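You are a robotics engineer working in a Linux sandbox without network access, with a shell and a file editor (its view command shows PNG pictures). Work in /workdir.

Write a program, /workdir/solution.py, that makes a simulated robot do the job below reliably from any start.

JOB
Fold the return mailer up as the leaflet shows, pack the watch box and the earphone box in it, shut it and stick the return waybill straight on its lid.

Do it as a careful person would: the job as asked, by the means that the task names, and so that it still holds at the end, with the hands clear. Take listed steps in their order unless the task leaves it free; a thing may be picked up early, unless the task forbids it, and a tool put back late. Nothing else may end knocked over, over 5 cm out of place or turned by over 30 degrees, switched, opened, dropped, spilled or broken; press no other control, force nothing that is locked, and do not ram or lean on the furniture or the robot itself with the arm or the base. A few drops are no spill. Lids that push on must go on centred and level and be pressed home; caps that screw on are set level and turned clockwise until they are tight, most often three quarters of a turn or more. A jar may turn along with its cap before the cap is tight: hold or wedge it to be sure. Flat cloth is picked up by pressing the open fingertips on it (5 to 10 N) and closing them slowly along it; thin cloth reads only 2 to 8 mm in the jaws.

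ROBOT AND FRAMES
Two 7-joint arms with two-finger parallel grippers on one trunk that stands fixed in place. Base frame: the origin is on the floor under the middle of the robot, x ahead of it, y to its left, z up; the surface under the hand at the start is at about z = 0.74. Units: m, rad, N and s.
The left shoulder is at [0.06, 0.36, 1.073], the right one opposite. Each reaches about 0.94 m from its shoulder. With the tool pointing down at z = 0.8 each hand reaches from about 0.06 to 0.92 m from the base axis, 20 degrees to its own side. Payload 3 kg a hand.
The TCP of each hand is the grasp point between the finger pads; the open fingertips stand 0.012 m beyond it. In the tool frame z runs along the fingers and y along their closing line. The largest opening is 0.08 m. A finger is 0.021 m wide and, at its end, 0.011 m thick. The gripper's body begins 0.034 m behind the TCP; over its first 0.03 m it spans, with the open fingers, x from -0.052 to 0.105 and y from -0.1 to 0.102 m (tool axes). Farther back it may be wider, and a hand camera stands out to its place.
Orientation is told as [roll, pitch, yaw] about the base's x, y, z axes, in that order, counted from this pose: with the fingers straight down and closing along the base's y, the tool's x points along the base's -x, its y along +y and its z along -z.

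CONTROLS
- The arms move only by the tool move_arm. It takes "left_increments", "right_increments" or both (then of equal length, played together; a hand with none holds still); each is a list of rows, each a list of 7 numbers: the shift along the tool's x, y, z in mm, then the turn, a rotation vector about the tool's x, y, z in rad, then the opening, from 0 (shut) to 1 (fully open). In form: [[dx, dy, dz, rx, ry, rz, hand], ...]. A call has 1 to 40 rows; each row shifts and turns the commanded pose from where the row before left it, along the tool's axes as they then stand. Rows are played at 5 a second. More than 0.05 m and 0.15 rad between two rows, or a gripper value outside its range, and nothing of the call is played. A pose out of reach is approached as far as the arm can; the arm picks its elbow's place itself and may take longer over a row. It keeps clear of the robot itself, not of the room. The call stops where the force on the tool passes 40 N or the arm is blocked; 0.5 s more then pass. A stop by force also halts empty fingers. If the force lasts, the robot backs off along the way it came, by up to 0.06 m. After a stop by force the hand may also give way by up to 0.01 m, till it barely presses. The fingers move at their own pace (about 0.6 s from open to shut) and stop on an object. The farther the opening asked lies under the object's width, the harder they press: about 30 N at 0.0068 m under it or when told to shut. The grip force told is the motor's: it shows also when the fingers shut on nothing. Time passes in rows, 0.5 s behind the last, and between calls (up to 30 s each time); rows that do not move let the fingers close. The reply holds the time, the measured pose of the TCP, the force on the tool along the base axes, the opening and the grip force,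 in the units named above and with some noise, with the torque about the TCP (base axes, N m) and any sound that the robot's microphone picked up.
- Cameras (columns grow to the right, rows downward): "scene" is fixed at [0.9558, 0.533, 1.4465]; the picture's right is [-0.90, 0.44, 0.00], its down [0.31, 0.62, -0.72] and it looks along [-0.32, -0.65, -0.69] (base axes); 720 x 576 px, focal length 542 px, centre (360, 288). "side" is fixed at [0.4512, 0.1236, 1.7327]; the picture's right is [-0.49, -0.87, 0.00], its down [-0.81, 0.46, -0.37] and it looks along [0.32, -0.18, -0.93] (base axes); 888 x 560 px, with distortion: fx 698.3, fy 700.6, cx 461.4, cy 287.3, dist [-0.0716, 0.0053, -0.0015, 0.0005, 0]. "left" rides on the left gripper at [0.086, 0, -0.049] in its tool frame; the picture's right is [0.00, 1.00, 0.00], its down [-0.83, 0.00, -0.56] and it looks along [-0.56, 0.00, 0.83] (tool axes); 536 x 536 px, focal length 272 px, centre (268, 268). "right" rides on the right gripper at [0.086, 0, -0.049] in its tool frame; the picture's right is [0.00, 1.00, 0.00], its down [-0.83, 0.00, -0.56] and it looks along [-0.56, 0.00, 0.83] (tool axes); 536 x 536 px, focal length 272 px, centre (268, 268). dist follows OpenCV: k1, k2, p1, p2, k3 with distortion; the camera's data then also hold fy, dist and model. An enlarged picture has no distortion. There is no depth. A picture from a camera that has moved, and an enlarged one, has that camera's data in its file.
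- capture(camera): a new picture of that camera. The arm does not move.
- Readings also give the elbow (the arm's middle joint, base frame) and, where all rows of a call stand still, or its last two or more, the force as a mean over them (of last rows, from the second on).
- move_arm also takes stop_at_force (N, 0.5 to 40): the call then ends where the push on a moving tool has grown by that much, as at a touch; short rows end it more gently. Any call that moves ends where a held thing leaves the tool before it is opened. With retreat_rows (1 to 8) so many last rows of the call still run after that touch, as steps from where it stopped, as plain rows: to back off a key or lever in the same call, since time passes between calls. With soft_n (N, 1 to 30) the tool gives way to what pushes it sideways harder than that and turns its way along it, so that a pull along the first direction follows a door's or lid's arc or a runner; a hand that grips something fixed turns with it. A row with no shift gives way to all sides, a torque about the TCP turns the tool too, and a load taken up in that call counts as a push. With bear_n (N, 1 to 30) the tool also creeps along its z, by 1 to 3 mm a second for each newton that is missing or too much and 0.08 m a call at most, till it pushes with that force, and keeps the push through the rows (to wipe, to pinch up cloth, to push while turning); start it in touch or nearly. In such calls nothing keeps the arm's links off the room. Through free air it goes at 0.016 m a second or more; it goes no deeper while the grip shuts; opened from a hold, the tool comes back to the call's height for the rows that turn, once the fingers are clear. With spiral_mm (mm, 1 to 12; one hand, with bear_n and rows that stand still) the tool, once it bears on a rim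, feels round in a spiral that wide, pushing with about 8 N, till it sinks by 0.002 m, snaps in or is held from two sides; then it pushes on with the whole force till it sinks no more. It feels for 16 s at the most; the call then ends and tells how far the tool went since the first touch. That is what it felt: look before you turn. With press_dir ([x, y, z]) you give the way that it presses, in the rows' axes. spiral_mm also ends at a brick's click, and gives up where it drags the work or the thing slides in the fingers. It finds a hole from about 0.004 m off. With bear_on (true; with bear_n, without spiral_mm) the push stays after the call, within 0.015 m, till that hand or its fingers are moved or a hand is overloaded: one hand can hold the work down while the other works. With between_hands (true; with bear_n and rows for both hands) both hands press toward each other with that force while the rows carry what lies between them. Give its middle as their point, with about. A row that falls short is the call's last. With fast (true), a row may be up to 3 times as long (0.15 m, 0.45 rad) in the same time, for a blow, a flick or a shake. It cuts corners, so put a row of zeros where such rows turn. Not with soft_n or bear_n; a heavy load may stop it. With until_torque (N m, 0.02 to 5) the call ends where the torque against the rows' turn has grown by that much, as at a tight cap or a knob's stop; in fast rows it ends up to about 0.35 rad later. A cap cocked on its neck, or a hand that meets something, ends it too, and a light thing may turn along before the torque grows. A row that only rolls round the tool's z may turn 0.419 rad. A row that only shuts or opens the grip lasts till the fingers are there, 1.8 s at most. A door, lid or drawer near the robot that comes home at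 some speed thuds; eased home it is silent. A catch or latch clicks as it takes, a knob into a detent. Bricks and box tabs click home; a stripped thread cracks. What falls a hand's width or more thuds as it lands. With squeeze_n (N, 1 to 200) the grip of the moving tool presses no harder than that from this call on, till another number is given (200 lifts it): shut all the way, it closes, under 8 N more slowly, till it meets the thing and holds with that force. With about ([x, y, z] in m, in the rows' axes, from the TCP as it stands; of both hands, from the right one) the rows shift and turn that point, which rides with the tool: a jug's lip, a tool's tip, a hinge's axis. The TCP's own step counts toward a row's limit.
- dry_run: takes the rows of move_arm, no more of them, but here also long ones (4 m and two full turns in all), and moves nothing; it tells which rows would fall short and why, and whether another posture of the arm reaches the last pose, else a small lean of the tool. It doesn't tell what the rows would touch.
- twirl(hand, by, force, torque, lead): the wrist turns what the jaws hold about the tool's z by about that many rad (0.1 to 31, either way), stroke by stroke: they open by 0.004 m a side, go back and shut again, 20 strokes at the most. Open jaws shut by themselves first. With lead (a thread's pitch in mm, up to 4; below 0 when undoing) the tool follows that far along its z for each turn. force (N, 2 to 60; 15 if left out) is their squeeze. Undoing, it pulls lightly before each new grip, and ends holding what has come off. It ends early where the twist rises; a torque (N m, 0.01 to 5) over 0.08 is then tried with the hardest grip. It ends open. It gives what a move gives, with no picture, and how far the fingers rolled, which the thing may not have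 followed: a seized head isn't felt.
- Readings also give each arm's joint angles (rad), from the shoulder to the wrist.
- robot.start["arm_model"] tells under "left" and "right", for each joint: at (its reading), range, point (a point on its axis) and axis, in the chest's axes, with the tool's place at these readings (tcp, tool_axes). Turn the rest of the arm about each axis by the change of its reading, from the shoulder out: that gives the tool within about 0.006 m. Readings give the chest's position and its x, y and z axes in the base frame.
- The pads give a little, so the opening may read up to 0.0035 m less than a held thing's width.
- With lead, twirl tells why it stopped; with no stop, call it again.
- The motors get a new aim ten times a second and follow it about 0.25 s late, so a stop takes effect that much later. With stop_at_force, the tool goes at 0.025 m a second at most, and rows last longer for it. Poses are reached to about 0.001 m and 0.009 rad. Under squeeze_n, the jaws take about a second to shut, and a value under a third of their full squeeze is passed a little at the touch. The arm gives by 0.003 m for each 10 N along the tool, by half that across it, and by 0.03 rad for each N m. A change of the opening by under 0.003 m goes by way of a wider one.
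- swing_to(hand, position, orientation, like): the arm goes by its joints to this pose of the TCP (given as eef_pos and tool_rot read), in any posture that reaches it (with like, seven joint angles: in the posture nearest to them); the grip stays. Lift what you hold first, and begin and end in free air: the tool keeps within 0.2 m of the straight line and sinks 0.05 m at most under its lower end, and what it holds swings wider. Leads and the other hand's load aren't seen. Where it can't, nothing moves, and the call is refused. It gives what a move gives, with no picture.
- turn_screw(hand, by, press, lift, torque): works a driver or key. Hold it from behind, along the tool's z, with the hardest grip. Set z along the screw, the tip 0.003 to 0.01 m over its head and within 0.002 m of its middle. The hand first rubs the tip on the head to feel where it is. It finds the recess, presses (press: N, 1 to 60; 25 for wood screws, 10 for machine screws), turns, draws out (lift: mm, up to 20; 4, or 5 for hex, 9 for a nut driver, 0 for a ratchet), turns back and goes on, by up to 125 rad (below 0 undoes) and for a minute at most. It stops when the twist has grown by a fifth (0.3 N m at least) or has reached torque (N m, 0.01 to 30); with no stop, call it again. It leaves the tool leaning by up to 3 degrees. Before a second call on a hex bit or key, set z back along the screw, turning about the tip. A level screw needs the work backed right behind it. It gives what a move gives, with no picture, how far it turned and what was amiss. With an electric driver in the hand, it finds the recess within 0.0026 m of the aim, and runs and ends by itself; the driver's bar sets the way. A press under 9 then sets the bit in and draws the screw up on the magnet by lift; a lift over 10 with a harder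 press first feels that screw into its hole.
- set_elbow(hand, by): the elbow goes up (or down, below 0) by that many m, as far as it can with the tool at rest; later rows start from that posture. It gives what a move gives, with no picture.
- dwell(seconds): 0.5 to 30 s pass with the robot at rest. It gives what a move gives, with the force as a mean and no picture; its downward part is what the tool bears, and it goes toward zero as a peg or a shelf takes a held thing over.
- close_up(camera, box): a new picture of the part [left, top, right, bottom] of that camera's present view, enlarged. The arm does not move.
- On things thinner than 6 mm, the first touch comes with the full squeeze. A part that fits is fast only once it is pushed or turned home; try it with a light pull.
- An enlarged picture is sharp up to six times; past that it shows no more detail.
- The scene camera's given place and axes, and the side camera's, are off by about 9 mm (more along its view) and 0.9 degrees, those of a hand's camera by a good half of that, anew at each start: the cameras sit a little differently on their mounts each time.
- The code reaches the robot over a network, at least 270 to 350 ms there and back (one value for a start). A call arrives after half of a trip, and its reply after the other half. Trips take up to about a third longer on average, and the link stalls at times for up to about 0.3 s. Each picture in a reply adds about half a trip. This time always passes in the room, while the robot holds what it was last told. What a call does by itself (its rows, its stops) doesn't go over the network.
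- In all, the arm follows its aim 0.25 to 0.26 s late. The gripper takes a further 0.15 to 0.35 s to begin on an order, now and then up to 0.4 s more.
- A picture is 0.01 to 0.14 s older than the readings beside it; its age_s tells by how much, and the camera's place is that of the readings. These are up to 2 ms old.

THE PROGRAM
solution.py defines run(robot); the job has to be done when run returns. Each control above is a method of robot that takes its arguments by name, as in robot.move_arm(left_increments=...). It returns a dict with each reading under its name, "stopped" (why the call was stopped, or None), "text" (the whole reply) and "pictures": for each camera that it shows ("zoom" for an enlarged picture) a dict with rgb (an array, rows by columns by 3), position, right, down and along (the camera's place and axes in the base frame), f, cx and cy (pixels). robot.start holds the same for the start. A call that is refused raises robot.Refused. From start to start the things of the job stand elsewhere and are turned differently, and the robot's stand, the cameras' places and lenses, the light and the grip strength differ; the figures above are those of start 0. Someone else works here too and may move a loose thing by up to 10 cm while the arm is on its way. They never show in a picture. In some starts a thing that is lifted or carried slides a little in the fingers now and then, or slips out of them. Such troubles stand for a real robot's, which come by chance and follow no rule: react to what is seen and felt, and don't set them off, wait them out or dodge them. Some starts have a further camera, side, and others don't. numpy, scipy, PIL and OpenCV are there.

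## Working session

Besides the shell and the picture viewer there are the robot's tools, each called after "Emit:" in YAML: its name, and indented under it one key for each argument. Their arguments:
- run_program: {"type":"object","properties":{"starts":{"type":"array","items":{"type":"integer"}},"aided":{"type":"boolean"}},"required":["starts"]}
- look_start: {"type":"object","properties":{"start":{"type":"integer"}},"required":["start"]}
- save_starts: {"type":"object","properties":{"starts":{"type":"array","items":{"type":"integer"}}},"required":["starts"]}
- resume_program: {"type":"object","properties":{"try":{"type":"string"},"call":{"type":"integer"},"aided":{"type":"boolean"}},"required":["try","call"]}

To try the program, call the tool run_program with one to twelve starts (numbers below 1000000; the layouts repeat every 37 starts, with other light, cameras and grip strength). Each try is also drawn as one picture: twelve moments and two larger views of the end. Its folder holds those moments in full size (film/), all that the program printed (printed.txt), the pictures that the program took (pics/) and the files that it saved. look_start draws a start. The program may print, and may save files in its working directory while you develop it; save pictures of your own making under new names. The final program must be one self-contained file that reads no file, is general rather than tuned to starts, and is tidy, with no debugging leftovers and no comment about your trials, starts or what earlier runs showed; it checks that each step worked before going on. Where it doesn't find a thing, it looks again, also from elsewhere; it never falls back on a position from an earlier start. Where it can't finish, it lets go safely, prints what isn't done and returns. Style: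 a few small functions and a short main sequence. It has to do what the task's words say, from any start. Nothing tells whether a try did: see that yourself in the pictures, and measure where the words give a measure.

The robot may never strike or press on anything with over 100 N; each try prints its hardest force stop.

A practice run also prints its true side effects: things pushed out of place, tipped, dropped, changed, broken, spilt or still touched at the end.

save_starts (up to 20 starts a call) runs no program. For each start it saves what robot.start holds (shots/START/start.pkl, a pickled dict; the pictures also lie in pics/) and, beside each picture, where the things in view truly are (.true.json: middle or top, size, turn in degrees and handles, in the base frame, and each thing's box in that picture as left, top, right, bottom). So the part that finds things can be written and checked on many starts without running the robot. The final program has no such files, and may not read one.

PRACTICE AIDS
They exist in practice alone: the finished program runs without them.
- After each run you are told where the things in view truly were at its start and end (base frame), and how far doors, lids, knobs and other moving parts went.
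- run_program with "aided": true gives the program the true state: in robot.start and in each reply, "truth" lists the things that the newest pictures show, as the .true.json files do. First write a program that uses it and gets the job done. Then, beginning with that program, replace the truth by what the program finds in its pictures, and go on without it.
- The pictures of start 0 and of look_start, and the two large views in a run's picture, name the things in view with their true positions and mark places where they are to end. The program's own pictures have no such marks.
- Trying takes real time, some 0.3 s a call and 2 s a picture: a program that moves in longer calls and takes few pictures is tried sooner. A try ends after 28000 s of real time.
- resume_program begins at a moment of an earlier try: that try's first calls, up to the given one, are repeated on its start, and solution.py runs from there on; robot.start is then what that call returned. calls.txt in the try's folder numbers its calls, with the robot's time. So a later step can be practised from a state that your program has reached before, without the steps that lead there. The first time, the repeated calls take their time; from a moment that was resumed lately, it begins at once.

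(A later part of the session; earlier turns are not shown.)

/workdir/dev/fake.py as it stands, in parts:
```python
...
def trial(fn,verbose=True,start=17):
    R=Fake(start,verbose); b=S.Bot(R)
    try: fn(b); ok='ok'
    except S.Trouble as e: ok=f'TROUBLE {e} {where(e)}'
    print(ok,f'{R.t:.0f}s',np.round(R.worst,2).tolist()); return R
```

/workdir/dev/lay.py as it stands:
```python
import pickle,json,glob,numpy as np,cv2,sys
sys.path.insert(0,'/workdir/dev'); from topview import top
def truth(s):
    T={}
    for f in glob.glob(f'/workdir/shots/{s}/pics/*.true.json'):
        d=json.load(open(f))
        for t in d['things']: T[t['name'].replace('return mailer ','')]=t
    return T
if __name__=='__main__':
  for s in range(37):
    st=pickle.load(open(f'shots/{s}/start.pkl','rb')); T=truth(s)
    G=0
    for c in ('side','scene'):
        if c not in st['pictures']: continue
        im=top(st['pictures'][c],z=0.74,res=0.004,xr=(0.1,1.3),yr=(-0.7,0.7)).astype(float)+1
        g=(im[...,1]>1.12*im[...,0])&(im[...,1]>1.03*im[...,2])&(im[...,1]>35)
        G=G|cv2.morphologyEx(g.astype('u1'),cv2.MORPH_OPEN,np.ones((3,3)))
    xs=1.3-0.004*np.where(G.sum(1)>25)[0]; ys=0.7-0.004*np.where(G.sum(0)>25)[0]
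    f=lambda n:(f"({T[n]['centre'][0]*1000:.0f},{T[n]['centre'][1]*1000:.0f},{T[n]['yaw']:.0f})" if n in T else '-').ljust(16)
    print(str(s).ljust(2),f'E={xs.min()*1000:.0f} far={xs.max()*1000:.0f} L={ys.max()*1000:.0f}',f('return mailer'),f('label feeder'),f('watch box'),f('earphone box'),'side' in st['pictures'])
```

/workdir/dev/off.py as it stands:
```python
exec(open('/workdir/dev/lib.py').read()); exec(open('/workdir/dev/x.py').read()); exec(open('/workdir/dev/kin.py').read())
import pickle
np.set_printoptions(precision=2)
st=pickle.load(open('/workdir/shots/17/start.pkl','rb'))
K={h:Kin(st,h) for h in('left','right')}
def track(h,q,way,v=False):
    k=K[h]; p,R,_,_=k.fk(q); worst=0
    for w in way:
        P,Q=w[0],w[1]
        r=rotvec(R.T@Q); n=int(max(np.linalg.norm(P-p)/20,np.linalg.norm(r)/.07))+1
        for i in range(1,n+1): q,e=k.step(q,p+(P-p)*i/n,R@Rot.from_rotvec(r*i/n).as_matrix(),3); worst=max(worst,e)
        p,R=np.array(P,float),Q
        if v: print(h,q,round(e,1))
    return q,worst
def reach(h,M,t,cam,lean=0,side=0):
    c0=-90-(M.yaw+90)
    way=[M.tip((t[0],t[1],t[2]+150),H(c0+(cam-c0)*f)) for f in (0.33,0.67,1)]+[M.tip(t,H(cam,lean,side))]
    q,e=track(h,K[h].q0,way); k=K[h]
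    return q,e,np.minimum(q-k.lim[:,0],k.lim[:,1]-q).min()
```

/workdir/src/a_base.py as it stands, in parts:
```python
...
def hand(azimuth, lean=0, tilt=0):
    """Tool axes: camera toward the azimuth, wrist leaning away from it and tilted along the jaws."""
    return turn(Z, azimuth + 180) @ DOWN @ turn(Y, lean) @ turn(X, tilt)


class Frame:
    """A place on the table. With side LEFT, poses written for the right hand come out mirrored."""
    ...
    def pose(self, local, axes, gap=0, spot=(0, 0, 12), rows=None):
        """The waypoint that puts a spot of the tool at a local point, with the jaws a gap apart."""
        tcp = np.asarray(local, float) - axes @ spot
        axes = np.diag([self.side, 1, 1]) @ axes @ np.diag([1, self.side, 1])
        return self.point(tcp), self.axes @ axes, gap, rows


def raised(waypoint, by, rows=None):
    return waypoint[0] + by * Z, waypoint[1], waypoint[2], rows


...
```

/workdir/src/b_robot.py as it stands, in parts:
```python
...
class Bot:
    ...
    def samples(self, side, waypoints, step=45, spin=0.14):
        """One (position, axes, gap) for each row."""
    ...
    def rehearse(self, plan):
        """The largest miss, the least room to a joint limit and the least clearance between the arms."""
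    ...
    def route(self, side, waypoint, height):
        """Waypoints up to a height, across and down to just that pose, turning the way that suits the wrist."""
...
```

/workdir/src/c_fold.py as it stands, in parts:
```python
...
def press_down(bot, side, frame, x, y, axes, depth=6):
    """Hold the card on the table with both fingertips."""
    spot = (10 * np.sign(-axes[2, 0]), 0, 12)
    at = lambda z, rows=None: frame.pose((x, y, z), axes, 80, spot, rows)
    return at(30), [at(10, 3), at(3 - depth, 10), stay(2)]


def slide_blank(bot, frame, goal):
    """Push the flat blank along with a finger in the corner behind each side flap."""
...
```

```bash
cd /workdir; ls; ls src dev runs; cat mk; cat src/a_base.py src/b_robot.py
```

```text
dev
mk
pics
runs
shots
solution.py
src
start0
dev:
e1.py
e2.py
e3.py
e4.py
fake.py
geo.py
kin.py
lay.py
lib.py
mk
mont.py
off.py
tail.py
topview.py
x.py

runs:
003_start37
004_start0
005_start17
006_start17
007_start17
008_start17
009_start17
010_start17
011_start17
012_start17
013_start17
014_start17
015_start17
016_start17
017_start17
018_start17
019_start17
020_start17
021_start17
022_start17
023_start17

src:
a_base.py
b_robot.py
c_fold.py
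m.py
z_dev.py
#!/bin/bash
cd /workdir; cat src/[a-y]_*.py src/z_dev.py src/m.py > solution.py; python3 -c "import solution"
import cv2
import numpy as np
from scipy.spatial.transform import Rotation

# Lengths are in mm and angles in degrees unless a name says otherwise.
TABLE = 740.0
LEFT, RIGHT = -1, 1
NAME = {LEFT: 'left', RIGHT: 'right'}
DOWN = np.diag([-1.0, 1.0, -1.0])
X, Y, Z = np.eye(3)


class Trouble(Exception):
    """A step did not work out."""


def cos(angle):
    return np.cos(np.radians(angle))


def sin(angle):
    return np.sin(np.radians(angle))


def turn(axis, angle):
    return cv2.Rodrigues(np.asarray(axis, float) * np.radians(angle))[0]


def rotvec(matrix):
    return Rotation.from_matrix(matrix).as_rotvec()


def hand(azimuth, lean=0, tilt=0):
    """Tool axes: camera toward the azimuth, wrist leaning away from it and tilted along the jaws."""
    return turn(Z, azimuth + 180) @ DOWN @ turn(Y, lean) @ turn(X, tilt)


class Frame:
    """A place on the table. With side LEFT, poses written for the right hand come out mirrored."""

    def __init__(self, x, y, yaw, side=RIGHT):
        self.x, self.y, self.yaw, self.side = x, y, yaw, side
        self.origin, self.axes = np.array([x, y, TABLE]), turn(Z, yaw)

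    def on(self, side):
        return Frame(self.x, self.y, self.yaw, side)

    def point(self, local):
        return self.origin + (np.asarray(local, float) * [self.side, 1, 1]) @ self.axes.T

    def local(self, point):
        return (np.asarray(point, float) - self.origin) @ self.axes * [self.side, 1, 1]

    def pose(self, local, axes, gap=0, spot=(0, 0, 12), rows=None):
        """The waypoint that puts a spot of the tool at a local point, with the jaws a gap apart."""
        tcp = np.asarray(local, float) - axes @ spot
        axes = np.diag([self.side, 1, 1]) @ axes @ np.diag([1, self.side, 1])
        return self.point(tcp), self.axes @ axes, gap, rows


def raised(waypoint, by, rows=None):
    return waypoint[0] + by * Z, waypoint[1], waypoint[2], rows


def stay(rows, gap=None):
    return None, None, gap, rows


class Arm:
    """Kinematics of one arm, with balls that cover its links."""

    def __init__(self, start, side):
        model, chest = start['arm_model'][NAME[side]], np.array(start['chest axes'])
        origin = np.array(start['chest position']) * 1000
        self.side, self.zero, self.limits = side, np.array(model['at']), np.array(model['range'])
        self.points = np.array(model['point']) @ chest * 1000 + origin
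        self.axes = np.array(model['axis']) @ chest
        self.axes /= np.linalg.norm(self.axes, axis=1, keepdims=True)
        self.tcp = np.array(model['tcp']) @ chest * 1000 + origin
        self.tool = Rotation.from_matrix((np.array(model['tool_axes']) @ chest).T).as_matrix()

    def forward(self, joints):
        spin, shift, points, axes = np.eye(3), np.zeros(3), [], []
        for point, axis, change in zip(self.points, self.axes, joints - self.zero):
            points.append(spin @ point + shift)
            axes.append(spin @ axis)
            step = cv2.Rodrigues(axis * change)[0]
            shift, spin = shift + spin @ (point - step @ point), spin @ step
        return spin @ self.tcp + shift, spin @ self.tool, np.array(points), np.array(axes)

    def solve(self, joints, position, axes, rounds=4):
        """The nearest joint angles for a pose, and by how much they miss it."""
        for _ in range(rounds + 1):
            tcp, tool, points, hinges = self.forward(joints)
            error = np.r_[(position - tcp) / 1000, 0.3 * cv2.Rodrigues(axes @ tool.T)[0].ravel()]
            if np.linalg.norm(error) < 3e-4:
                break
            jacobian = np.vstack([np.cross(hinges, (tcp - points) / 1000).T, 0.3 * hinges.T])
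            change = jacobian.T @ np.linalg.solve(jacobian @ jacobian.T + 1e-4 * np.eye(6), error)
            joints = np.clip(joints + change * min(1, 0.3 / abs(change).max()), *self.limits.T)
        return joints, 1000 * np.linalg.norm(error)

    def room(self, joints):
        return np.minimum(joints - self.limits[:, 0], self.limits[:, 1] - joints).min()

    def balls(self, joints, gap):
        tcp, tool, points, hinges = self.forward(joints)
        local = [(0, y, -55, 22) for y in range(-80, 81, 20)] + [(0, y, -78, 28) for y in range(-75, 76, 25)]
        local += [(0, 0, -z, 47) for z in (125, 160, 200, 245)]
        local += [(-38, 0, -52, 18), (-38, 0, -75, 18), (92, 0, -57, 20), (70, 0, -72, 9), (50, 0, -86, 9)]
        for way in (-1, 1):
            local += [(0, way * (gap / 2 + y), z, r) for y, z, r in ((5, 4, 8), (13, -14, 9), (17, -27, 11))]
            local.append((0, way * 62, -125, 32))
        local = np.array(local, float)
        wrist, bulge = points[5], hinges[5] * self.side
        forearm = hinges[4] * np.sign(hinges[4] @ (wrist - points[3]))
        links = [(wrist - forearm * back + bulge * out, r) for back, out, r in (
            (0, -5, 54), (0, 55, 54), (15, 78, 47), (55, 94, 40), (95, 94, 38), (135, 82, 36),
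            (175, 55, 45), (215, 15, 60), (260, 0, 60))]
        links += [((wrist + tcp - 207 * tool[:, 2]) / 2, 48), (points[3], 75), (points[2], 65)]
        return np.vstack([np.c_[tcp + local[:, :3] @ tool.T, local[:, 3]], [np.r_[c, r] for c, r in links]])


def clearance(a, b):
    return (np.linalg.norm(a[:, None, :3] - b[None, :, :3], axis=2) - a[:, None, 3] - b[None, :, 3]).min()


class Bot:
    """Moves the hands through waypoints (position, axes, gap, rows) given in the base frame."""

    def __init__(self, robot):
        self.robot, self.last = robot, robot.start
        self.arm = {side: Arm(robot.start, side) for side in NAME}
        self.aim = {side: self.pose(side) for side in NAME}
        self.gap = {side: min(80, self.width(side)) for side in NAME}

    def read(self, side, key):
        return np.array(self.last[f'{NAME[side]}_{key}'])

    def pose(self, side):
        return self.read(side, 'eef_pos') * 1000, Rotation.from_euler('xyz', self.read(side, 'tool_rot')).as_matrix() @ DOWN

    def width(self, side):
        return float(self.read(side, 'grip_width')) * 1000

    def force(self, side):
        mean = f'{NAME[side]}_mean force' in self.last
        return self.read(side, 'mean force' if mean else 'contact_force')

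    def samples(self, side, waypoints, step=45, spin=0.14):
        """One (position, axes, gap) for each row."""
        (position, axes), gap, out = self.aim[side], self.gap[side], []
        for to, to_axes, to_gap, rows in waypoints:
            shift = np.zeros(3) if to is None else to - position
            twist = np.zeros(3) if to_axes is None else rotvec(axes.T @ to_axes)
            widen = 0 if to_gap is None else to_gap - gap
            rows = max(rows or 1, int(np.ceil(max(np.linalg.norm(shift) / (48 if rows else step), np.linalg.norm(twist) / spin))))
            for part in np.arange(1, rows + 1) / rows:
                out.append((position + shift * part, axes @ cv2.Rodrigues(twist * part)[0], gap + widen * (part if to is not None else 1)))
            position, axes, gap = out[-1]
        return out

    def rehearse(self, plan):
        """The largest miss, the least room to a joint limit and the least clearance between the arms."""
        joints = {side: self.read(side, 'joint angles') for side in NAME}
        balls = {side: self.arm[side].balls(joints[side], self.gap[side]) for side in NAME}
        miss, room, clear = 0, 9, 999
        for row in range(max(map(len, plan.values()))):
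            for side, samples in plan.items():
                if row < len(samples):
                    joints[side], error = self.arm[side].solve(joints[side], *samples[row][:2])
                    balls[side] = self.arm[side].balls(joints[side], samples[row][2])
                    miss, room = max(miss, error), min(room, self.arm[side].room(joints[side]))
            clear = min(clear, clearance(balls[LEFT], balls[RIGHT]))
        return miss, room, clear

    def move(self, paths, step=45, spin=0.14, **options):
        plan = {side: self.samples(side, path, step, spin) for side, path in paths.items()}
        miss, room, clear = self.rehearse(plan)
        if miss > 8 or clear < -5:
            raise Trouble('the arms cannot make this move')
        length = max(map(len, plan.values()))
        for first in range(0, length, 40):
            rows = {}
            for side, samples in plan.items():
                rows[NAME[side] + '_increments'] = []
                for row in range(first, min(first + 40, length)):
                    (position, axes), (to, to_axes, gap) = self.aim[side], samples[min(row, len(samples) - 1)]
                    change = np.r_[(to - position) @ axes, rotvec(axes.T @ to_axes), np.clip(gap / 80, 0, 1)]
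                    rows[NAME[side] + '_increments'].append(change.round(7).tolist())
                    self.aim[side], self.gap[side] = (to, to_axes), gap
            self.last = self.robot.move_arm(**rows, **options)
            if self.last['stopped']:
                self.aim = {side: self.pose(side) for side in NAME}
                raise Trouble(self.last['stopped'])
        for side in plan:
            if np.linalg.norm(self.pose(side)[0] - self.aim[side][0]) > 14 + 0.35 * np.linalg.norm(self.force(side)):
                self.aim[side] = self.pose(side)
                raise Trouble('an arm fell short')

    def route(self, side, waypoint, height):
        """Waypoints up to a height, across and down to just that pose, turning the way that suits the wrist."""
        (position, axes), (to, to_axes, gap, _) = self.aim[side], waypoint
        start, end = (np.r_[p[:2], max(p[2], TABLE + height)] for p in (position, to))
        headings = [np.degrees(np.arctan2(m[1, 0] + m[0, 1], m[0, 0] - m[1, 1])) for m in (axes, to_axes)]
        leans = [rotvec(hand(heading).T @ m) for heading, m in zip(headings, (axes, to_axes))]
        shortest, ways = (headings[1] - headings[0] + 180) % 360 - 180, []
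        for by in [shortest] + [shortest - 360 * np.sign(shortest)] * int(abs(shortest) > 20):
            rows = int(np.ceil(max(np.linalg.norm(end - start) / 45, np.hypot(np.radians(by), np.linalg.norm(leans[1] - leans[0])) / 0.125, 1)))
            across = [(start + (end - start) * part, hand(headings[0] + by * part) @ cv2.Rodrigues(leans[0] + (leans[1] - leans[0]) * part)[0], gap, None)
                      for part in np.arange(1, rows + 1) / rows]
            way = [(start, axes, None, None)] + across + [waypoint]
            miss, room, _ = self.rehearse({side: self.samples(side, way)})
            ways.append((miss > 5, room < 0.05, abs(by), way))
            if not any(ways[-1][:2]):
                break
        return min(ways, key=lambda way: way[:3])[3]

    def go(self, goals, height=170):
        self.move({side: self.route(side, waypoint, height) for side, waypoint in goals.items()})

    def wait(self, seconds):
        self.last = self.robot.dwell(seconds=seconds)
```

```bash
cd /workdir; cat src/c_fold.py src/z_dev.py src/m.py; cat dev/fake.py; cat /tmp/t.py
```

```text
def parked(side):
    return np.array([430, -side * 340, TABLE + 300.0]), DOWN, 80, None


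def on_wall(frame, angle, x, reach=52, gap=0, tool_angle=None, rows=None, lift=0, lean=0):
    """The pose whose jaws lie about the front wall when that stands at an angle."""
    point = [x, -61.5 - reach * cos(angle), 1.5 + reach * sin(angle) + lift]
    return frame.pose(point, turn(X, 90 - (tool_angle or angle)) @ hand(0, -lean), gap, (0, 0, 0), rows)


def press_down(bot, side, frame, x, y, axes, depth=6):
    """Hold the card on the table with both fingertips."""
    spot = (10 * np.sign(-axes[2, 0]), 0, 12)
    at = lambda z, rows=None: frame.pose((x, y, z), axes, 80, spot, rows)
    return at(30), [at(10, 3), at(3 - depth, 10), stay(2)]


def slide_blank(bot, frame, goal):
    """Push the flat blank along with a finger in the corner behind each side flap."""
    def at(place, y, z, rows=None):
        return {side: [place.on(side).pose((170, y, z), hand(-170), 0, rows=rows)] for side in NAME}
    bot.go({side: path[0] for side, path in at(frame, 84, 12).items()}, 120)
    bot.move(at(frame, 80, 0.9, 8))
    bot.move(at(frame, 73, 0.9, 3))
    bot.move(at(goal, 72, 0.9), step=7, spin=0.03)
    bot.move({side: at(goal, 80, 4, 2)[side] + at(goal, 80, 100)[side] for side in NAME})


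def raise_front_wall(bot, frame):
    """The front wall juts out over the table's edge: lift it with a finger while the other hand holds the base."""
    def under(angle, rows=None):
        edge = np.array([50, -61.5 - 63 * cos(angle) - 1.5 * sin(angle), 1.5 + 63 * sin(angle) - 1.5 * cos(angle)])
        slope = max(angle, 60)
        return frame.pose(edge + 18 * np.array([0, cos(slope), -sin(slope)]), hand(90, 30), 0, (10, 0, 12), rows)
    above, press = press_down(bot, LEFT, frame, -25, 15, hand(-90, 30))
    outside = frame.pose((50, -140, 30), hand(90, 30), 0, (10, 0, 12))
    bot.go({LEFT: above, RIGHT: raised(outside, 60)}, 100)
    bot.move({LEFT: press, RIGHT: [outside, raised(outside, -52, 4), under(-6, 4)]})
    bot.move({RIGHT: [under(angle) for angle in range(0, 96, 5)] + [stay(2)] + [under(angle) for angle in range(85, 30, -10)]})
    bot.move({LEFT: [raised(above, 60)], RIGHT: [frame.pose((50, -135, 35), hand(90, 30), 0, (10, 0, 12)), raised(outside, 70)]})


def take_front_wall(bot, side, frame, angle, x=40, lean=0, height=150):
    """Pinch the front wall where it stands."""
    frame, steep = frame.on(side), max(angle, 62)
    at = lambda a, reach, gap, rows=None: on_wall(frame, a, x, reach, gap, steep, rows, lean=lean)
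    bot.go({side: raised(at(angle, 52, 60), 45)}, height)
    bot.move({side: [at(angle, 52, 60, 5), at(angle, 52, 30, 2), at(steep, 52, 0, 4), stay(3)]})
    if not 1.2 < bot.width(side) < 5:
        raise Trouble('the front wall is not in the jaws')


def let_go(bot, side, up=60):
    position, axes = bot.aim[side]
    bot.move({side: [stay(3, 70), (position + up * Z, axes, 70, None)]})


def under_tuck(frame, angle, lean=65, out=0, rows=None):
    """A fingertip from the side, against the outside of the tuck flap when the back stands at an angle."""
    point = (70 + out, 61.5 + 203 * cos(angle) + 16 * sin(angle), 1.5 + 203 * sin(angle) - 16 * cos(angle))
    return frame.pose(point, hand(180, lean), 0, rows=rows)


def raise_back_wall(bot, frame, goal):
    """Carry the blank to its place, slip a finger under its far end and fold the back wall up."""
    take_front_wall(bot, RIGHT, frame, 47)
    bot.move({RIGHT: [on_wall(frame, 90, 40, lift=2), on_wall(goal, 90, 40, lift=2)], LEFT: bot.route(LEFT, parked(LEFT), 150)}, step=25)
    bot.move({RIGHT: [on_wall(goal, angle, 40) for angle in range(90, 126, 7)] + [stay(15)]})
    left = goal.on(LEFT)
    bot.move({RIGHT: [on_wall(goal, 90, 40), on_wall(goal, 55, 40, lift=95, rows=10)],
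              LEFT: bot.route(LEFT, under_tuck(left, 16, out=60), 120)})
    NOTE(bot, 'lifted')
    bot.move({LEFT: [under_tuck(left, 16, rows=5)]})
    bot.move({RIGHT: [on_wall(goal, 58, 40, rows=10)]})
    let_go(bot, RIGHT)
    NOTE(bot, 'rests on finger')
    above, press = press_down(bot, RIGHT, goal, 25, -26, hand(-90, -10))
    bot.go({RIGHT: above}, 110)
    bot.move({RIGHT: press})
    NOTE(bot, 'held')
    bot.move({LEFT: [under_tuck(left, angle) for angle in range(20, 93, 6)] + [stay(2)]})
    NOTE(bot, 'up')
    bot.move({LEFT: [under_tuck(left, angle) for angle in range(80, 35, -10)] + [under_tuck(left, 36, out=100)], RIGHT: [stay(8), raised(above, 130)]})
    NOTE(bot, 'back')


def overbend_back_wall(bot, frame):
    """Card keeps a good half of a bend, so the back is bent far over to make it stand upright."""
    above, press = press_down(bot, LEFT, frame.on(LEFT), 190, 0, hand(0, -15))
    bot.go({LEFT: above, RIGHT: under_tuck(frame, 34, out=100)}, 170)
    bot.move({LEFT: press, RIGHT: [under_tuck(frame, 34, rows=6)]})
    bot.move({RIGHT: [under_tuck(frame, angle) for angle in range(40, 155, 6)] + [stay(2)]})
    NOTE(bot, 'over')
    bot.wait(8)
    bot.move({RIGHT: [under_tuck(frame, angle) for angle in range(144, 75, -10)] + [under_tuck(frame, 76, out=120)]})
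    bot.move({LEFT: [raised(above, 130)]})
    NOTE(bot, 'back')

np.set_printoptions(precision=1, suppress=True, linewidth=200)
TRUTH = {}
def watch(bot):
    for t in bot.last.get('truth') or []:
        t['t'] = bot.last.get('time'); TRUTH[t['name'].replace('return mailer ', '')] = t
def true_frame(bot):
    watch(bot); t = TRUTH['return mailer']; return Frame(t['centre'][0] * 1000, t['centre'][1] * 1000, t['yaw'])
def NOTE(bot, tag=''):
    if 'truth' not in bot.last: return
    watch(bot); now = bot.last.get('time'); t = TRUTH['return mailer']
    a = ' '.join(f"{n.replace('left ','L').replace('right ','R').replace(' wall','').replace('lid w','w').replace(' ','')}={u['now']:.0f}" for n, u in sorted(TRUTH.items()) if 'now' in u and u['t'] == now and abs(u['now']) > 1.5)
    print(f"{now:.0f}s {tag} | {a} | M", np.array(t['centre']) * 1000 - [0, 0, 741], t['yaw'], t['tilt'], '' if t['t'] == now else '(old)', '| FL', bot.force(LEFT), 'FR', bot.force(RIGHT), bot.last.get('sound', '') or '')
def run(robot):
    bot = Bot(robot)
    try: main(bot)
    except Trouble as e:
        import traceback
        print('TROUBLE', e, [f'{f.name}:{f.lineno}' for f in traceback.extract_tb(e.__traceback__)][1:]); NOTE(bot)
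def main(bot):
    M = true_frame(bot); edge = Frame(345 + 92, -30, -90); W = Frame(480, -30, -90)
    slide_blank(bot, M, edge); NOTE(bot, 'slid')
    raise_front_wall(bot, edge); NOTE(bot, 'front')
    raise_back_wall(bot, edge, W)
    overbend_back_wall(bot, W)
import sys,pickle,json,numpy as np,cv2,traceback
sys.path.insert(0,'/workdir'); import solution as S
from scipy.spatial.transform import Rotation as Rot
class Fake:
    class Refused(Exception): pass
    def __init__(s,start=17,verbose=True):
        st=pickle.load(open(f'/workdir/shots/{start}/start.pkl','rb')); st.pop('truth',None); s.start=st; s.v=verbose
        s.arm={h:S.Arm(st,h) for h in S.NAME}; s.q={h:np.array(st[S.NAME[h]+'_joint angles']) for h in S.NAME}
        s.c={h:s.arm[h].forward(s.q[h])[:2] for h in S.NAME}; s.g={h:80 for h in S.NAME}; s.t=0; s.log=[]; s.worst=(9,999); s.start=dict(st,**s.reply())
    def reply(s):
        r={'stopped':None,'time':s.t,'pictures':s.start['pictures']}
        for h,n in S.NAME.items():
            p,R=s.c[h]; r.update({n+'_eef_pos':p/1000,n+'_tool_rot':Rot.from_matrix(R@S.DOWN.T).as_euler('xyz'),n+'_joint angles':s.q[h],n+'_grip_width':max(s.g[h],2.5)/1000,n+'_contact_force':np.zeros(3)})
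        return r
    def move_arm(s,**k):
        rows={h:k[n+'_increments'] for h,n in S.NAME.items() if n+'_increments' in k}; room=(9,); cl=999; fast=0
        for i in range(len(next(iter(rows.values())))):
            for h,rr in rows.items():
                r=np.array(rr[i]); assert np.linalg.norm(r[:3])<=50 and np.linalg.norm(r[3:6])<=.15,r
                p,R=s.c[h]; s.c[h]=(p+R@r[:3],R@cv2.Rodrigues(r[3:6])[0]); s.g[h]=r[6]*80
                q,e=s.arm[h].solve(s.q[h],*s.c[h]); fast=max(fast,abs(q-s.q[h]).max()); s.q[h]=q; L=s.arm[h].limits; d=np.minimum(q-L[:,0],L[:,1]-q); room=min(room,(round(float(d.min()),2),S.NAME[h][0]+str(d.argmin()+1)))
            cl=min(cl,S.clearance(*[s.arm[h].balls(s.q[h],s.g[h]) for h in S.NAME])); s.t+=.2; s.log.append(({h:(*s.c[h],s.g[h]/80) for h in S.NAME},where()))
        s.t+=.85; s.worst=(min(s.worst[0],room[0]),min(s.worst[1],cl))
        if s.v and (room[0]<.15 or cl<15 or fast>.35 or s.v>1): print(f'{s.t:.0f}s',where(),'room',room,'clear',round(cl),'fast',round(fast,2),np.round(s.q[-1],1).tolist(),np.round(s.q[1],1).tolist())
        return s.reply()
    def dwell(s,seconds): s.t+=seconds+.3; return s.reply()
    def swing_to(s,hand,position,orientation,like):
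        h=1 if hand=='right' else -1; s.c[h]=(np.array(position)*1000,Rot.from_euler('xyz',orientation).as_matrix()@S.DOWN); s.q[h],e=s.arm[h].solve(np.array(like),*s.c[h],30); s.t+=2.5; return s.reply()
def where(e=None):
    F=traceback.extract_stack() if e is None else traceback.extract_tb(e.__traceback__)
    return '>'.join(f'{f.name}:{f.lineno}' for f in F if 'solution' in f.filename and f.name not in('move','go','main','run'))
def trial(fn,verbose=True,start=17):
    R=Fake(start,verbose); b=S.Bot(R)
    try: fn(b); ok='ok'
    except S.Trouble as e: ok=f'TROUBLE {e} {where(e)}'
    print(ok,f'{R.t:.0f}s',np.round(R.worst,2).tolist()); return R
import sys; sys.path.insert(0,'/workdir/dev')
from fake import *
def seq(M,E,W):
    def f(bot):
        edge=S.Frame(E+92,W.y,-90)
        S.slide_blank(bot,M,edge); S.raise_front_wall(bot,edge); S.raise_back_wall(bot,edge,W); S.overbend_back_wall(bot,W)
    return f
trial(seq(S.Frame(496,-49,-85),345,S.Frame(480,-30,-90)),2)
```

View /workdir/shots/17/pics/000_scene.png

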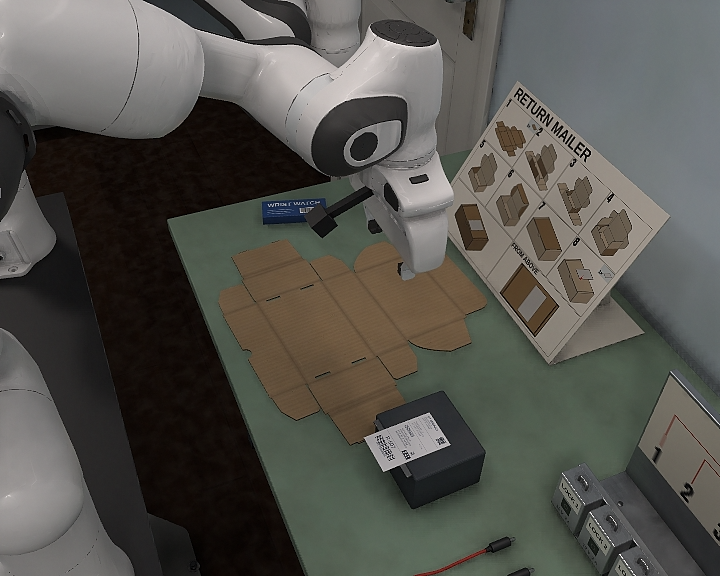

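```bash
cd /workdir; ls pics shots/17 shots/17/pics runs/023_start17 runs/003_start37/pics runs/004_start0/pics; cat dev/geo.py; python3 dev/lay.py
```

```text
pics:

runs/003_start37/pics:
000_left.json
000_left.png
000_right.json
000_right.png
000_scene.json
000_scene.png
000_side.json
000_side.png

runs/004_start0/pics:
000_left.json
000_left.png
000_right.json
000_right.png
000_scene.json
000_scene.png
000_side.json
000_side.png
001_zoom.json
001_zoom.png
002_zoom.json
002_zoom.png
003_zoom.json
003_zoom.png
004_zoom.json
004_zoom.png
005_zoom.json
005_zoom.png
006_zoom.json
006_zoom.png
007_zoom.json
007_zoom.png
008_zoom.json
008_zoom.png
009_zoom.json
009_zoom.png
010_zoom.json
010_zoom.png

runs/023_start17:
calls.txt
film
film.png
pics
printed.txt
solution.py
z.pkl

shots/17:
pics
start.pkl

shots/17/pics:
000_left.json
000_left.png
000_left.true.json
000_right.json
000_right.png
000_right.true.json
000_scene.json
000_scene.png
000_scene.true.json
000_side.json
000_side.png
000_side.true.json
exec(open('/workdir/dev/off.py').read())
def mirror(P): return [(-x,y) for x,y in P][::-1]
def sym(P): return P+mirror(P)
PAN={'base':(None,None,None,sym([(103.3,-61.5),(103.3,61.5)])),
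 'front':('base',(0,-61.5),(-1,0),sym([(100,-124.4),(100,-61.5)])),
 'back':('base',(0,61.5),(1,0),sym([(100,61.5),(100,124.4)])),
 'lid':('back',(0,124.4),(1,0),sym([(92,124.4),(92,244.5)])),
 'tuck':('lid',(0,244.5),(1,0),sym([(87.5,244.5),(87.5,280),(81,295),(66,302)]))}
ear=[(100,64.5),(153,64.5),(157,68.5),(157,106.5),(132,120),(100,122.5)]
for n,par,x,P in (('bear','back',100,ear),('fear','front',100,[(x,-y) for x,y in ear][::-1]),
   ('wing','lid',92,[(92,127),(100,128),(110,133),(118,139),(128,151),(137,164),(146,177.5),(146,218.5),(92,238)]),
   ('outer','base',103.3,[(103.3,-63.5),(166.3,-63.5),(166.3,63.5),(103.3,63.5)]),
   ('top','outer',166.3,[(166.3,-59.3),(173.1,-59.3),(173.1,59.3),(166.3,59.3)]),
   ('inner','top',173.1,[(173.1,-59.3),(234,-56.3),(234,56.3),(173.1,59.3)])):
    for s,k in ((1,'R'),(-1,'L')):
        PAN[k+n]=(par if par in PAN else k+par,(s*x,0),(0,-s),P if s>0 else mirror(P))
def panels(A):
    T={}
    for n,(par,piv,ax,P) in PAN.items():
        if par is None: T[n]=(np.eye(3),np.array([0,0,1.5+A.get('z',0)])); continue
        R,t=T[par]; Q=rot([*ax,0],A.get(n,A.get(n[1:],0))); p=np.array([*piv,0])
        T[n]=(R@Q,t+R@(p-Q@p))
    return T
def box(x,y,z,d=5):
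    g=[np.linspace(a,b,int(abs(b-a)/d)+2) for a,b in (x,y,z)]
    P=np.array(np.meshgrid(*g,indexing='ij')).reshape(3,-1).T
    m=np.zeros(len(P),bool)
    for i in range(3): m|=(P[:,i]==g[i][0])|(P[:,i]==g[i][-1])
    return P[m]
def hand_parts(g):
    o={}; w=40*g
    for s,k in ((1,'f+'),(-1,'f-')):
        o[k]=np.array([(x,s*(w+t),z) for z in np.linspace(12,-34,17) for x in (-10,-5,0,5,10) for t in (0,11+max(0,-z+2)*15/36)])
    o['body']=np.vstack([box((-19,19),(-100,100),(-34,-100)),box((-31,31),(-100,100),(-62,-95))])
    o['block']=box((-52,-28),(-20,20),(-40,-85)); o['cam']=np.vstack([box((76,108),(-20,20),(-40,-76)),box((30,80),(-8,8),(-68,-92))])
    o['wrist']=np.array([(50*np.cos(a),50*np.sin(a),z) for a in np.arange(0,6.28,.15) for z in range(-290,-105,8)])
    return o
def pdist(P,T,n):
    R,t=T[n]; L=(P-t)@R; V=np.array(PAN[n][3],float); E=np.roll(V,-1,0)-V
    D=L[:,None,:2]-V; u=np.clip((D*E).sum(2)/(E*E).sum(1),0,1)
    d=np.linalg.norm(D-u[...,None]*E,axis=2).min(1); ins=((E[:,0]*D[...,1]-E[:,1]*D[...,0])>=0).all(1)
    return np.hypot(np.where(ins,0,d),np.maximum(abs(L[:,2])-1.5,0))
M0=Fr([0,0],0); M0.o[2]=0
def placed(w): return {k:w[0]+P@w[1].T for k,P in hand_parts(w[2]).items()}
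def clear(w,A,lim=8,feeder=None):
    T=panels(A); out=[]
    for k,P in placed(w).items():
        for n in PAN:
            d=pdist(P,T,n).min()
            if d<(lim if k[0]!='f' else 3): out.append(f'{k}/{n}:{d:.0f}')
        if P[:,2].min()<lim and k[0]!='f' or P[:,2].min()<1: out.append(f'{k}/table:{P[:,2].min():.0f}')
    P=np.vstack(list(placed(w).values())); low=P[P[:,2]<80]
    return ' '.join(out)+(f' |x|low={abs(low[:,0]).max():.0f}' if len(low) else '')
def hgap(a,b):
    from scipy.spatial import cKDTree
    return cKDTree(np.vstack(list(placed(a).values()))).query(np.vstack(list(placed(b).values())))[0].min()
def draw(frames,sc=0.9):
    rows=[]
    for view in (((1,0,0),(0,0,1)),((1,0,0),(0,1,0)),((0,1,0),(0,0,1))):
        ims=[]; U=np.array(view,float)
        for ws,A in frames:
            im=np.full((300,460,3),255,'u1'); c=np.array([230,280 if view[1][2] else 170]); f=lambda P:(c+sc*(P@U.T)*[1,-1]).astype(int)
            for w in ws:
                for k,P in placed(w).items():
                    col={'cam':(0,0,0),'block':(200,0,0),'body':(170,170,170),'wrist':(215,215,215)}.get(k,(0,150,0))
                    cv2.polylines(im,[cv2.convexHull(f(P))],True,col,1)
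            for n,(R,t) in panels(A).items():
                cv2.polylines(im,[f(np.array([[*p,0] for p in PAN[n][3]])@R.T+t)],True,(0,90,200),1)
            ims.append(im)
        rows.append(np.hstack(ims))
    cv2.imwrite('/tmp/m.png',np.vstack(rows))
def postures(h,ways,tries=40,seed=0):
    """best starting postures for a list of paths (one per working place)"""
    k=K[h]; rng=np.random.default_rng(seed); out=[]
    for i in range(tries):
        q=k.q0+rng.normal(size=7)*[.5,.4,.5,.3,1.2,.4,1.5]; q=np.clip(q,k.lim[:,0]+.2,k.lim[:,1]-.2)
        q,e=k.step(q,ways[0][0][0],ways[0][0][1],40)
        if e>1: continue
        res=[]
        for way in ways:
            q1,e=k.step(q,way[0][0],way[0][1],15); res.append(margin(h,q1,way) if e<1 else (-9,0,0))
        out.append((min(r[0] for r in res),np.round(q,2).tolist(),[round(r[0],2) for r in res],[r[1] for r in res],round(max(r[2] for r in res),2)))
    return sorted(out,reverse=True)
def margin(h,q,way):
    k=K[h]; p,R,_,_=k.fk(q); m=9; j=0; fast=0
    for w in way:
        P,Q=w[0],w[1]; r=rotvec(R.T@Q); n=int(max(np.linalg.norm(P-p)/25,np.linalg.norm(r)/.1))+1
        for i in range(1,n+1):
            q1,e=k.step(q,p+(P-p)*i/n,R@Rot.from_rotvec(r*i/n).as_matrix(),3); fast=max(fast,abs(q1-q).max()); q=q1
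            d=np.minimum(q-k.lim[:,0],k.lim[:,1]-q); v=d.min()-(e/20 if e>2 else 0)
            if v<m: m,j=v,int(d.argmin())+1
        p,R=np.array(P,float),Q
    return float(m),j,float(fast)
0  E=460 far=1176 L=340 (680,-90,127)    (776,-402,-79)   (600,166,156)    (859,243,-158)   True
1  E=356 far=1096 L=484 (477,107,-94)    (541,-292,-57)   (553,363,151)    (801,320,-166)   True
2  E=264 far=984 L=392 (473,23,-97)     -                (385,329,9)      (608,309,-155)   True
3  E=388 far=1084 L=440 (565,59,-114)    (658,-273,-113)  (533,363,18)     (752,315,99)     True
4  E=384 far=1092 L=436 (499,21,-70)     (508,-279,-89)   (459,367,-58)    (705,338,96)     True
5  E=272 far=992 L=364 (462,-39,-56)    -                (392,245,0)      (608,276,-66)    True
6  E=356 far=1056 L=240 (508,-125,-117)  (540,-481,-108)  (621,160,-16)    (773,1,39)       True
7  E=320 far=1024 L=228 (508,-102,-126)  (459,-497,-123)  (426,156,-12)    (737,133,-135)   True
8  E=380 far=1088 L=288 (493,-69,-84)    (526,-439,-123)  (542,225,176)    (746,151,-129)   True
9  E=424 far=1136 L=256 (570,-94,-114)   (699,-445,-53)   (533,163,2)      (805,52,159)     True
10 E=380 far=1096 L=348 (539,-48,-109)   -                (529,264,16)     (706,189,-89)    True
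11 E=284 far=992 L=284 (449,-95,-87)    (512,-404,-69)   (397,199,-148)   (679,141,-178)   True
12 E=328 far=1056 L=392 (497,3,-125)     (536,-328,-82)   (404,278,76)     (697,276,123)    True
13 E=336 far=1040 L=352 (466,-21,-108)   (471,-385,-58)   (486,256,-174)   (708,173,-6)     True
14 E=328 far=1028 L=248 (467,-160,-78)   (631,-406,-108)  (510,178,9)      (661,112,-177)   True
15 E=288 far=1032 L=400 (480,16,-106)    (638,-306,-107)  (405,319,-52)    (705,181,102)    True
16 E=368 far=1072 L=384 (551,-19,-69)    (515,-334,-97)   (432,280,-87)    (663,326,-19)    True
17 E=304 far=1052 L=340 (496,-49,-85)    (547,-357,-88)   (570,255,-16)    (752,164,-120)   True
18 E=396 far=1104 L=340 (496,-78,-78)    (712,-354,-96)   (576,244,-14)    (766,207,-161)   True
19 E=424 far=1116 L=340 (583,-59,-79)    (653,-391,-126)  (546,245,-171)   (714,194,11)     True
20 E=304 far=1040 L=440 (484,57,-98)     (439,-283,-75)   (465,345,0)      (648,263,-157)   True
21 E=432 far=1128 L=444 (557,44,-90)     (741,-237,-80)   (499,354,91)     (827,243,-148)   True
22 E=888 far=1044 L=428 (570,57,-88)     -                (580,360,-90)    (729,338,105)    True
23 E=324 far=1020 L=288 (517,-110,-79)   (674,-434,-69)   (453,195,3)      (598,172,109)    True
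24 E=432 far=1160 L=440 (577,38,-70)     (609,-297,-71)   (590,356,2)      (733,341,-106)   True
25 E=308 far=1040 L=340 (468,-38,-116)   -                (502,283,-7)     (681,139,-157)   True
26 E=384 far=1104 L=224 (500,-155,-108)  -                (720,77,139)     (466,127,113)    True
27 E=308 far=1044 L=348 (437,-61,-91)    (467,-401,-56)   (523,268,73)     (721,178,-1)     True
28 E=328 far=1036 L=412 (474,11,-96)     (566,-351,-92)   (450,300,34)     (764,292,-32)    True
29 E=432 far=1144 L=296 (532,-60,-93)    -                (548,223,19)     (749,187,8)      True
30 E=296 far=1040 L=292 (452,-113,-69)   (628,-407,-66)   (490,206,11)     (669,168,-124)   True
31 E=384 far=1120 L=268 (525,-177,-60)   (570,-499,-99)   (497,168,172)    (758,137,50)     True
32 E=276 far=988 L=288 (431,-61,-110)   (533,-425,-74)   (681,118,169)    (645,223,8)      True
33 E=328 far=1032 L=392 (506,8,-109)     (611,-291,-75)   (530,298,-14)    (684,279,142)    True
34 E=280 far=988 L=320 (414,-26,-120)   (434,-366,-100)  (412,250,174)    (700,208,-99)    True
35 E=444 far=1004 L=216 (608,-71,-123)   -                (520,157,90)     (750,181,14)     True
36 E=328 far=1020 L=300 (475,-79,-95)    (516,-444,-104)  (448,201,17)     (770,131,-93)    True
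```

```bash
cd /workdir; cat > /tmp/t2.py <<'E'
import sys; sys.path.insert(0,'/workdir/dev')
from fake import *
def f(bot):
    edge=S.Frame(437,-30,-90)
    S.slide_blank(bot,S.Frame(496,-49,-85),edge)
    above, press = S.press_down(bot, S.LEFT, edge, -25, 15, S.hand(-90, 30))
    outside = edge.pose((50, -140, 30), S.hand(90, 30), 0, (10, 0, 12))
    for side,w in ((S.LEFT,above),(S.RIGHT,S.raised(outside,60))):
        r=bot.route(side,w,100); print(side,len(r),bot.rehearse({side:bot.samples(side,r)}))
trial(f,2)
E
python3 /tmp/t2.py; cat dev/e4.py | head -150
```

```text
4s slide_blank:247 room (0.18, 'l7') clear 119 fast 0.13 [0.5, 0.6, -0.0, 2.2, 0.0, 0.4, 1.9] [0.2, 0.6, 0.0, 2.2, -0.1, 0.4, 1.6]
7s slide_blank:248 room (0.19, 'l7') clear 119 fast 0.0 [0.5, 0.6, -0.0, 2.2, 0.0, 0.4, 1.9] [0.2, 0.6, 0.0, 2.2, -0.1, 0.4, 1.6]
8s slide_blank:249 room (0.18, 'l7') clear 119 fast 0.01 [0.5, 0.6, -0.0, 2.2, 0.0, 0.4, 1.9] [0.2, 0.6, 0.0, 2.2, -0.1, 0.4, 1.6]
11s slide_blank:250 room (0.19, 'l7') clear 119 fast 0.02 [0.5, 0.5, -0.0, 2.3, 0.0, 0.3, 1.8] [0.3, 0.5, 0.0, 2.4, -0.0, 0.2, 1.8]
13s slide_blank:251 room (0.24, 'l7') clear 119 fast 0.09 [0.5, 0.3, -0.0, 2.4, 0.0, 0.5, 1.8] [0.3, 0.2, 0.0, 2.5, -0.0, 0.5, 1.7]
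-1 14 (np.float64(0.00668401178269227), np.float64(0.2405045622947386), np.float64(-15.947279833004927))
1 39 (np.float64(0.2991660321952365), np.float64(0.22451618282327956), np.float64(56.816895841248))
ok 13s [0.18, 118.8]
import pickle
def main(robot):
    b=Bot(robot); M=true_frame(b)
    b.move(left=[([350,480,1100],R0,1)],right=[([350,-480,1100],R0,1)])
    out=[]
    pic=robot.start['pictures']['side']
    for P,r in (((0,90,0),190),((-100,180,0),70),((-150,0,0),80)):
        u=proj(pic,M.p(P)); out.append(robot.close_up(camera='side',box=[int(u[0]-r),int(u[1]-r*.8),int(u[0]+r),int(u[1]+r*.8)])['pictures']['zoom'])
    b.move(left=[M.tip((-100,200,330),H(-90,-34),1)])
    out.append(robot.close_up(camera='left',box=[118,118,418,418])['pictures']['zoom'])
    b.move(left=[M.tip((-120,0,330),H(-90,-34),1)])
    out.append(robot.close_up(camera='left',box=[118,118,418,418])['pictures']['zoom'])
    pickle.dump(out,open('z.pkl','wb'))
```

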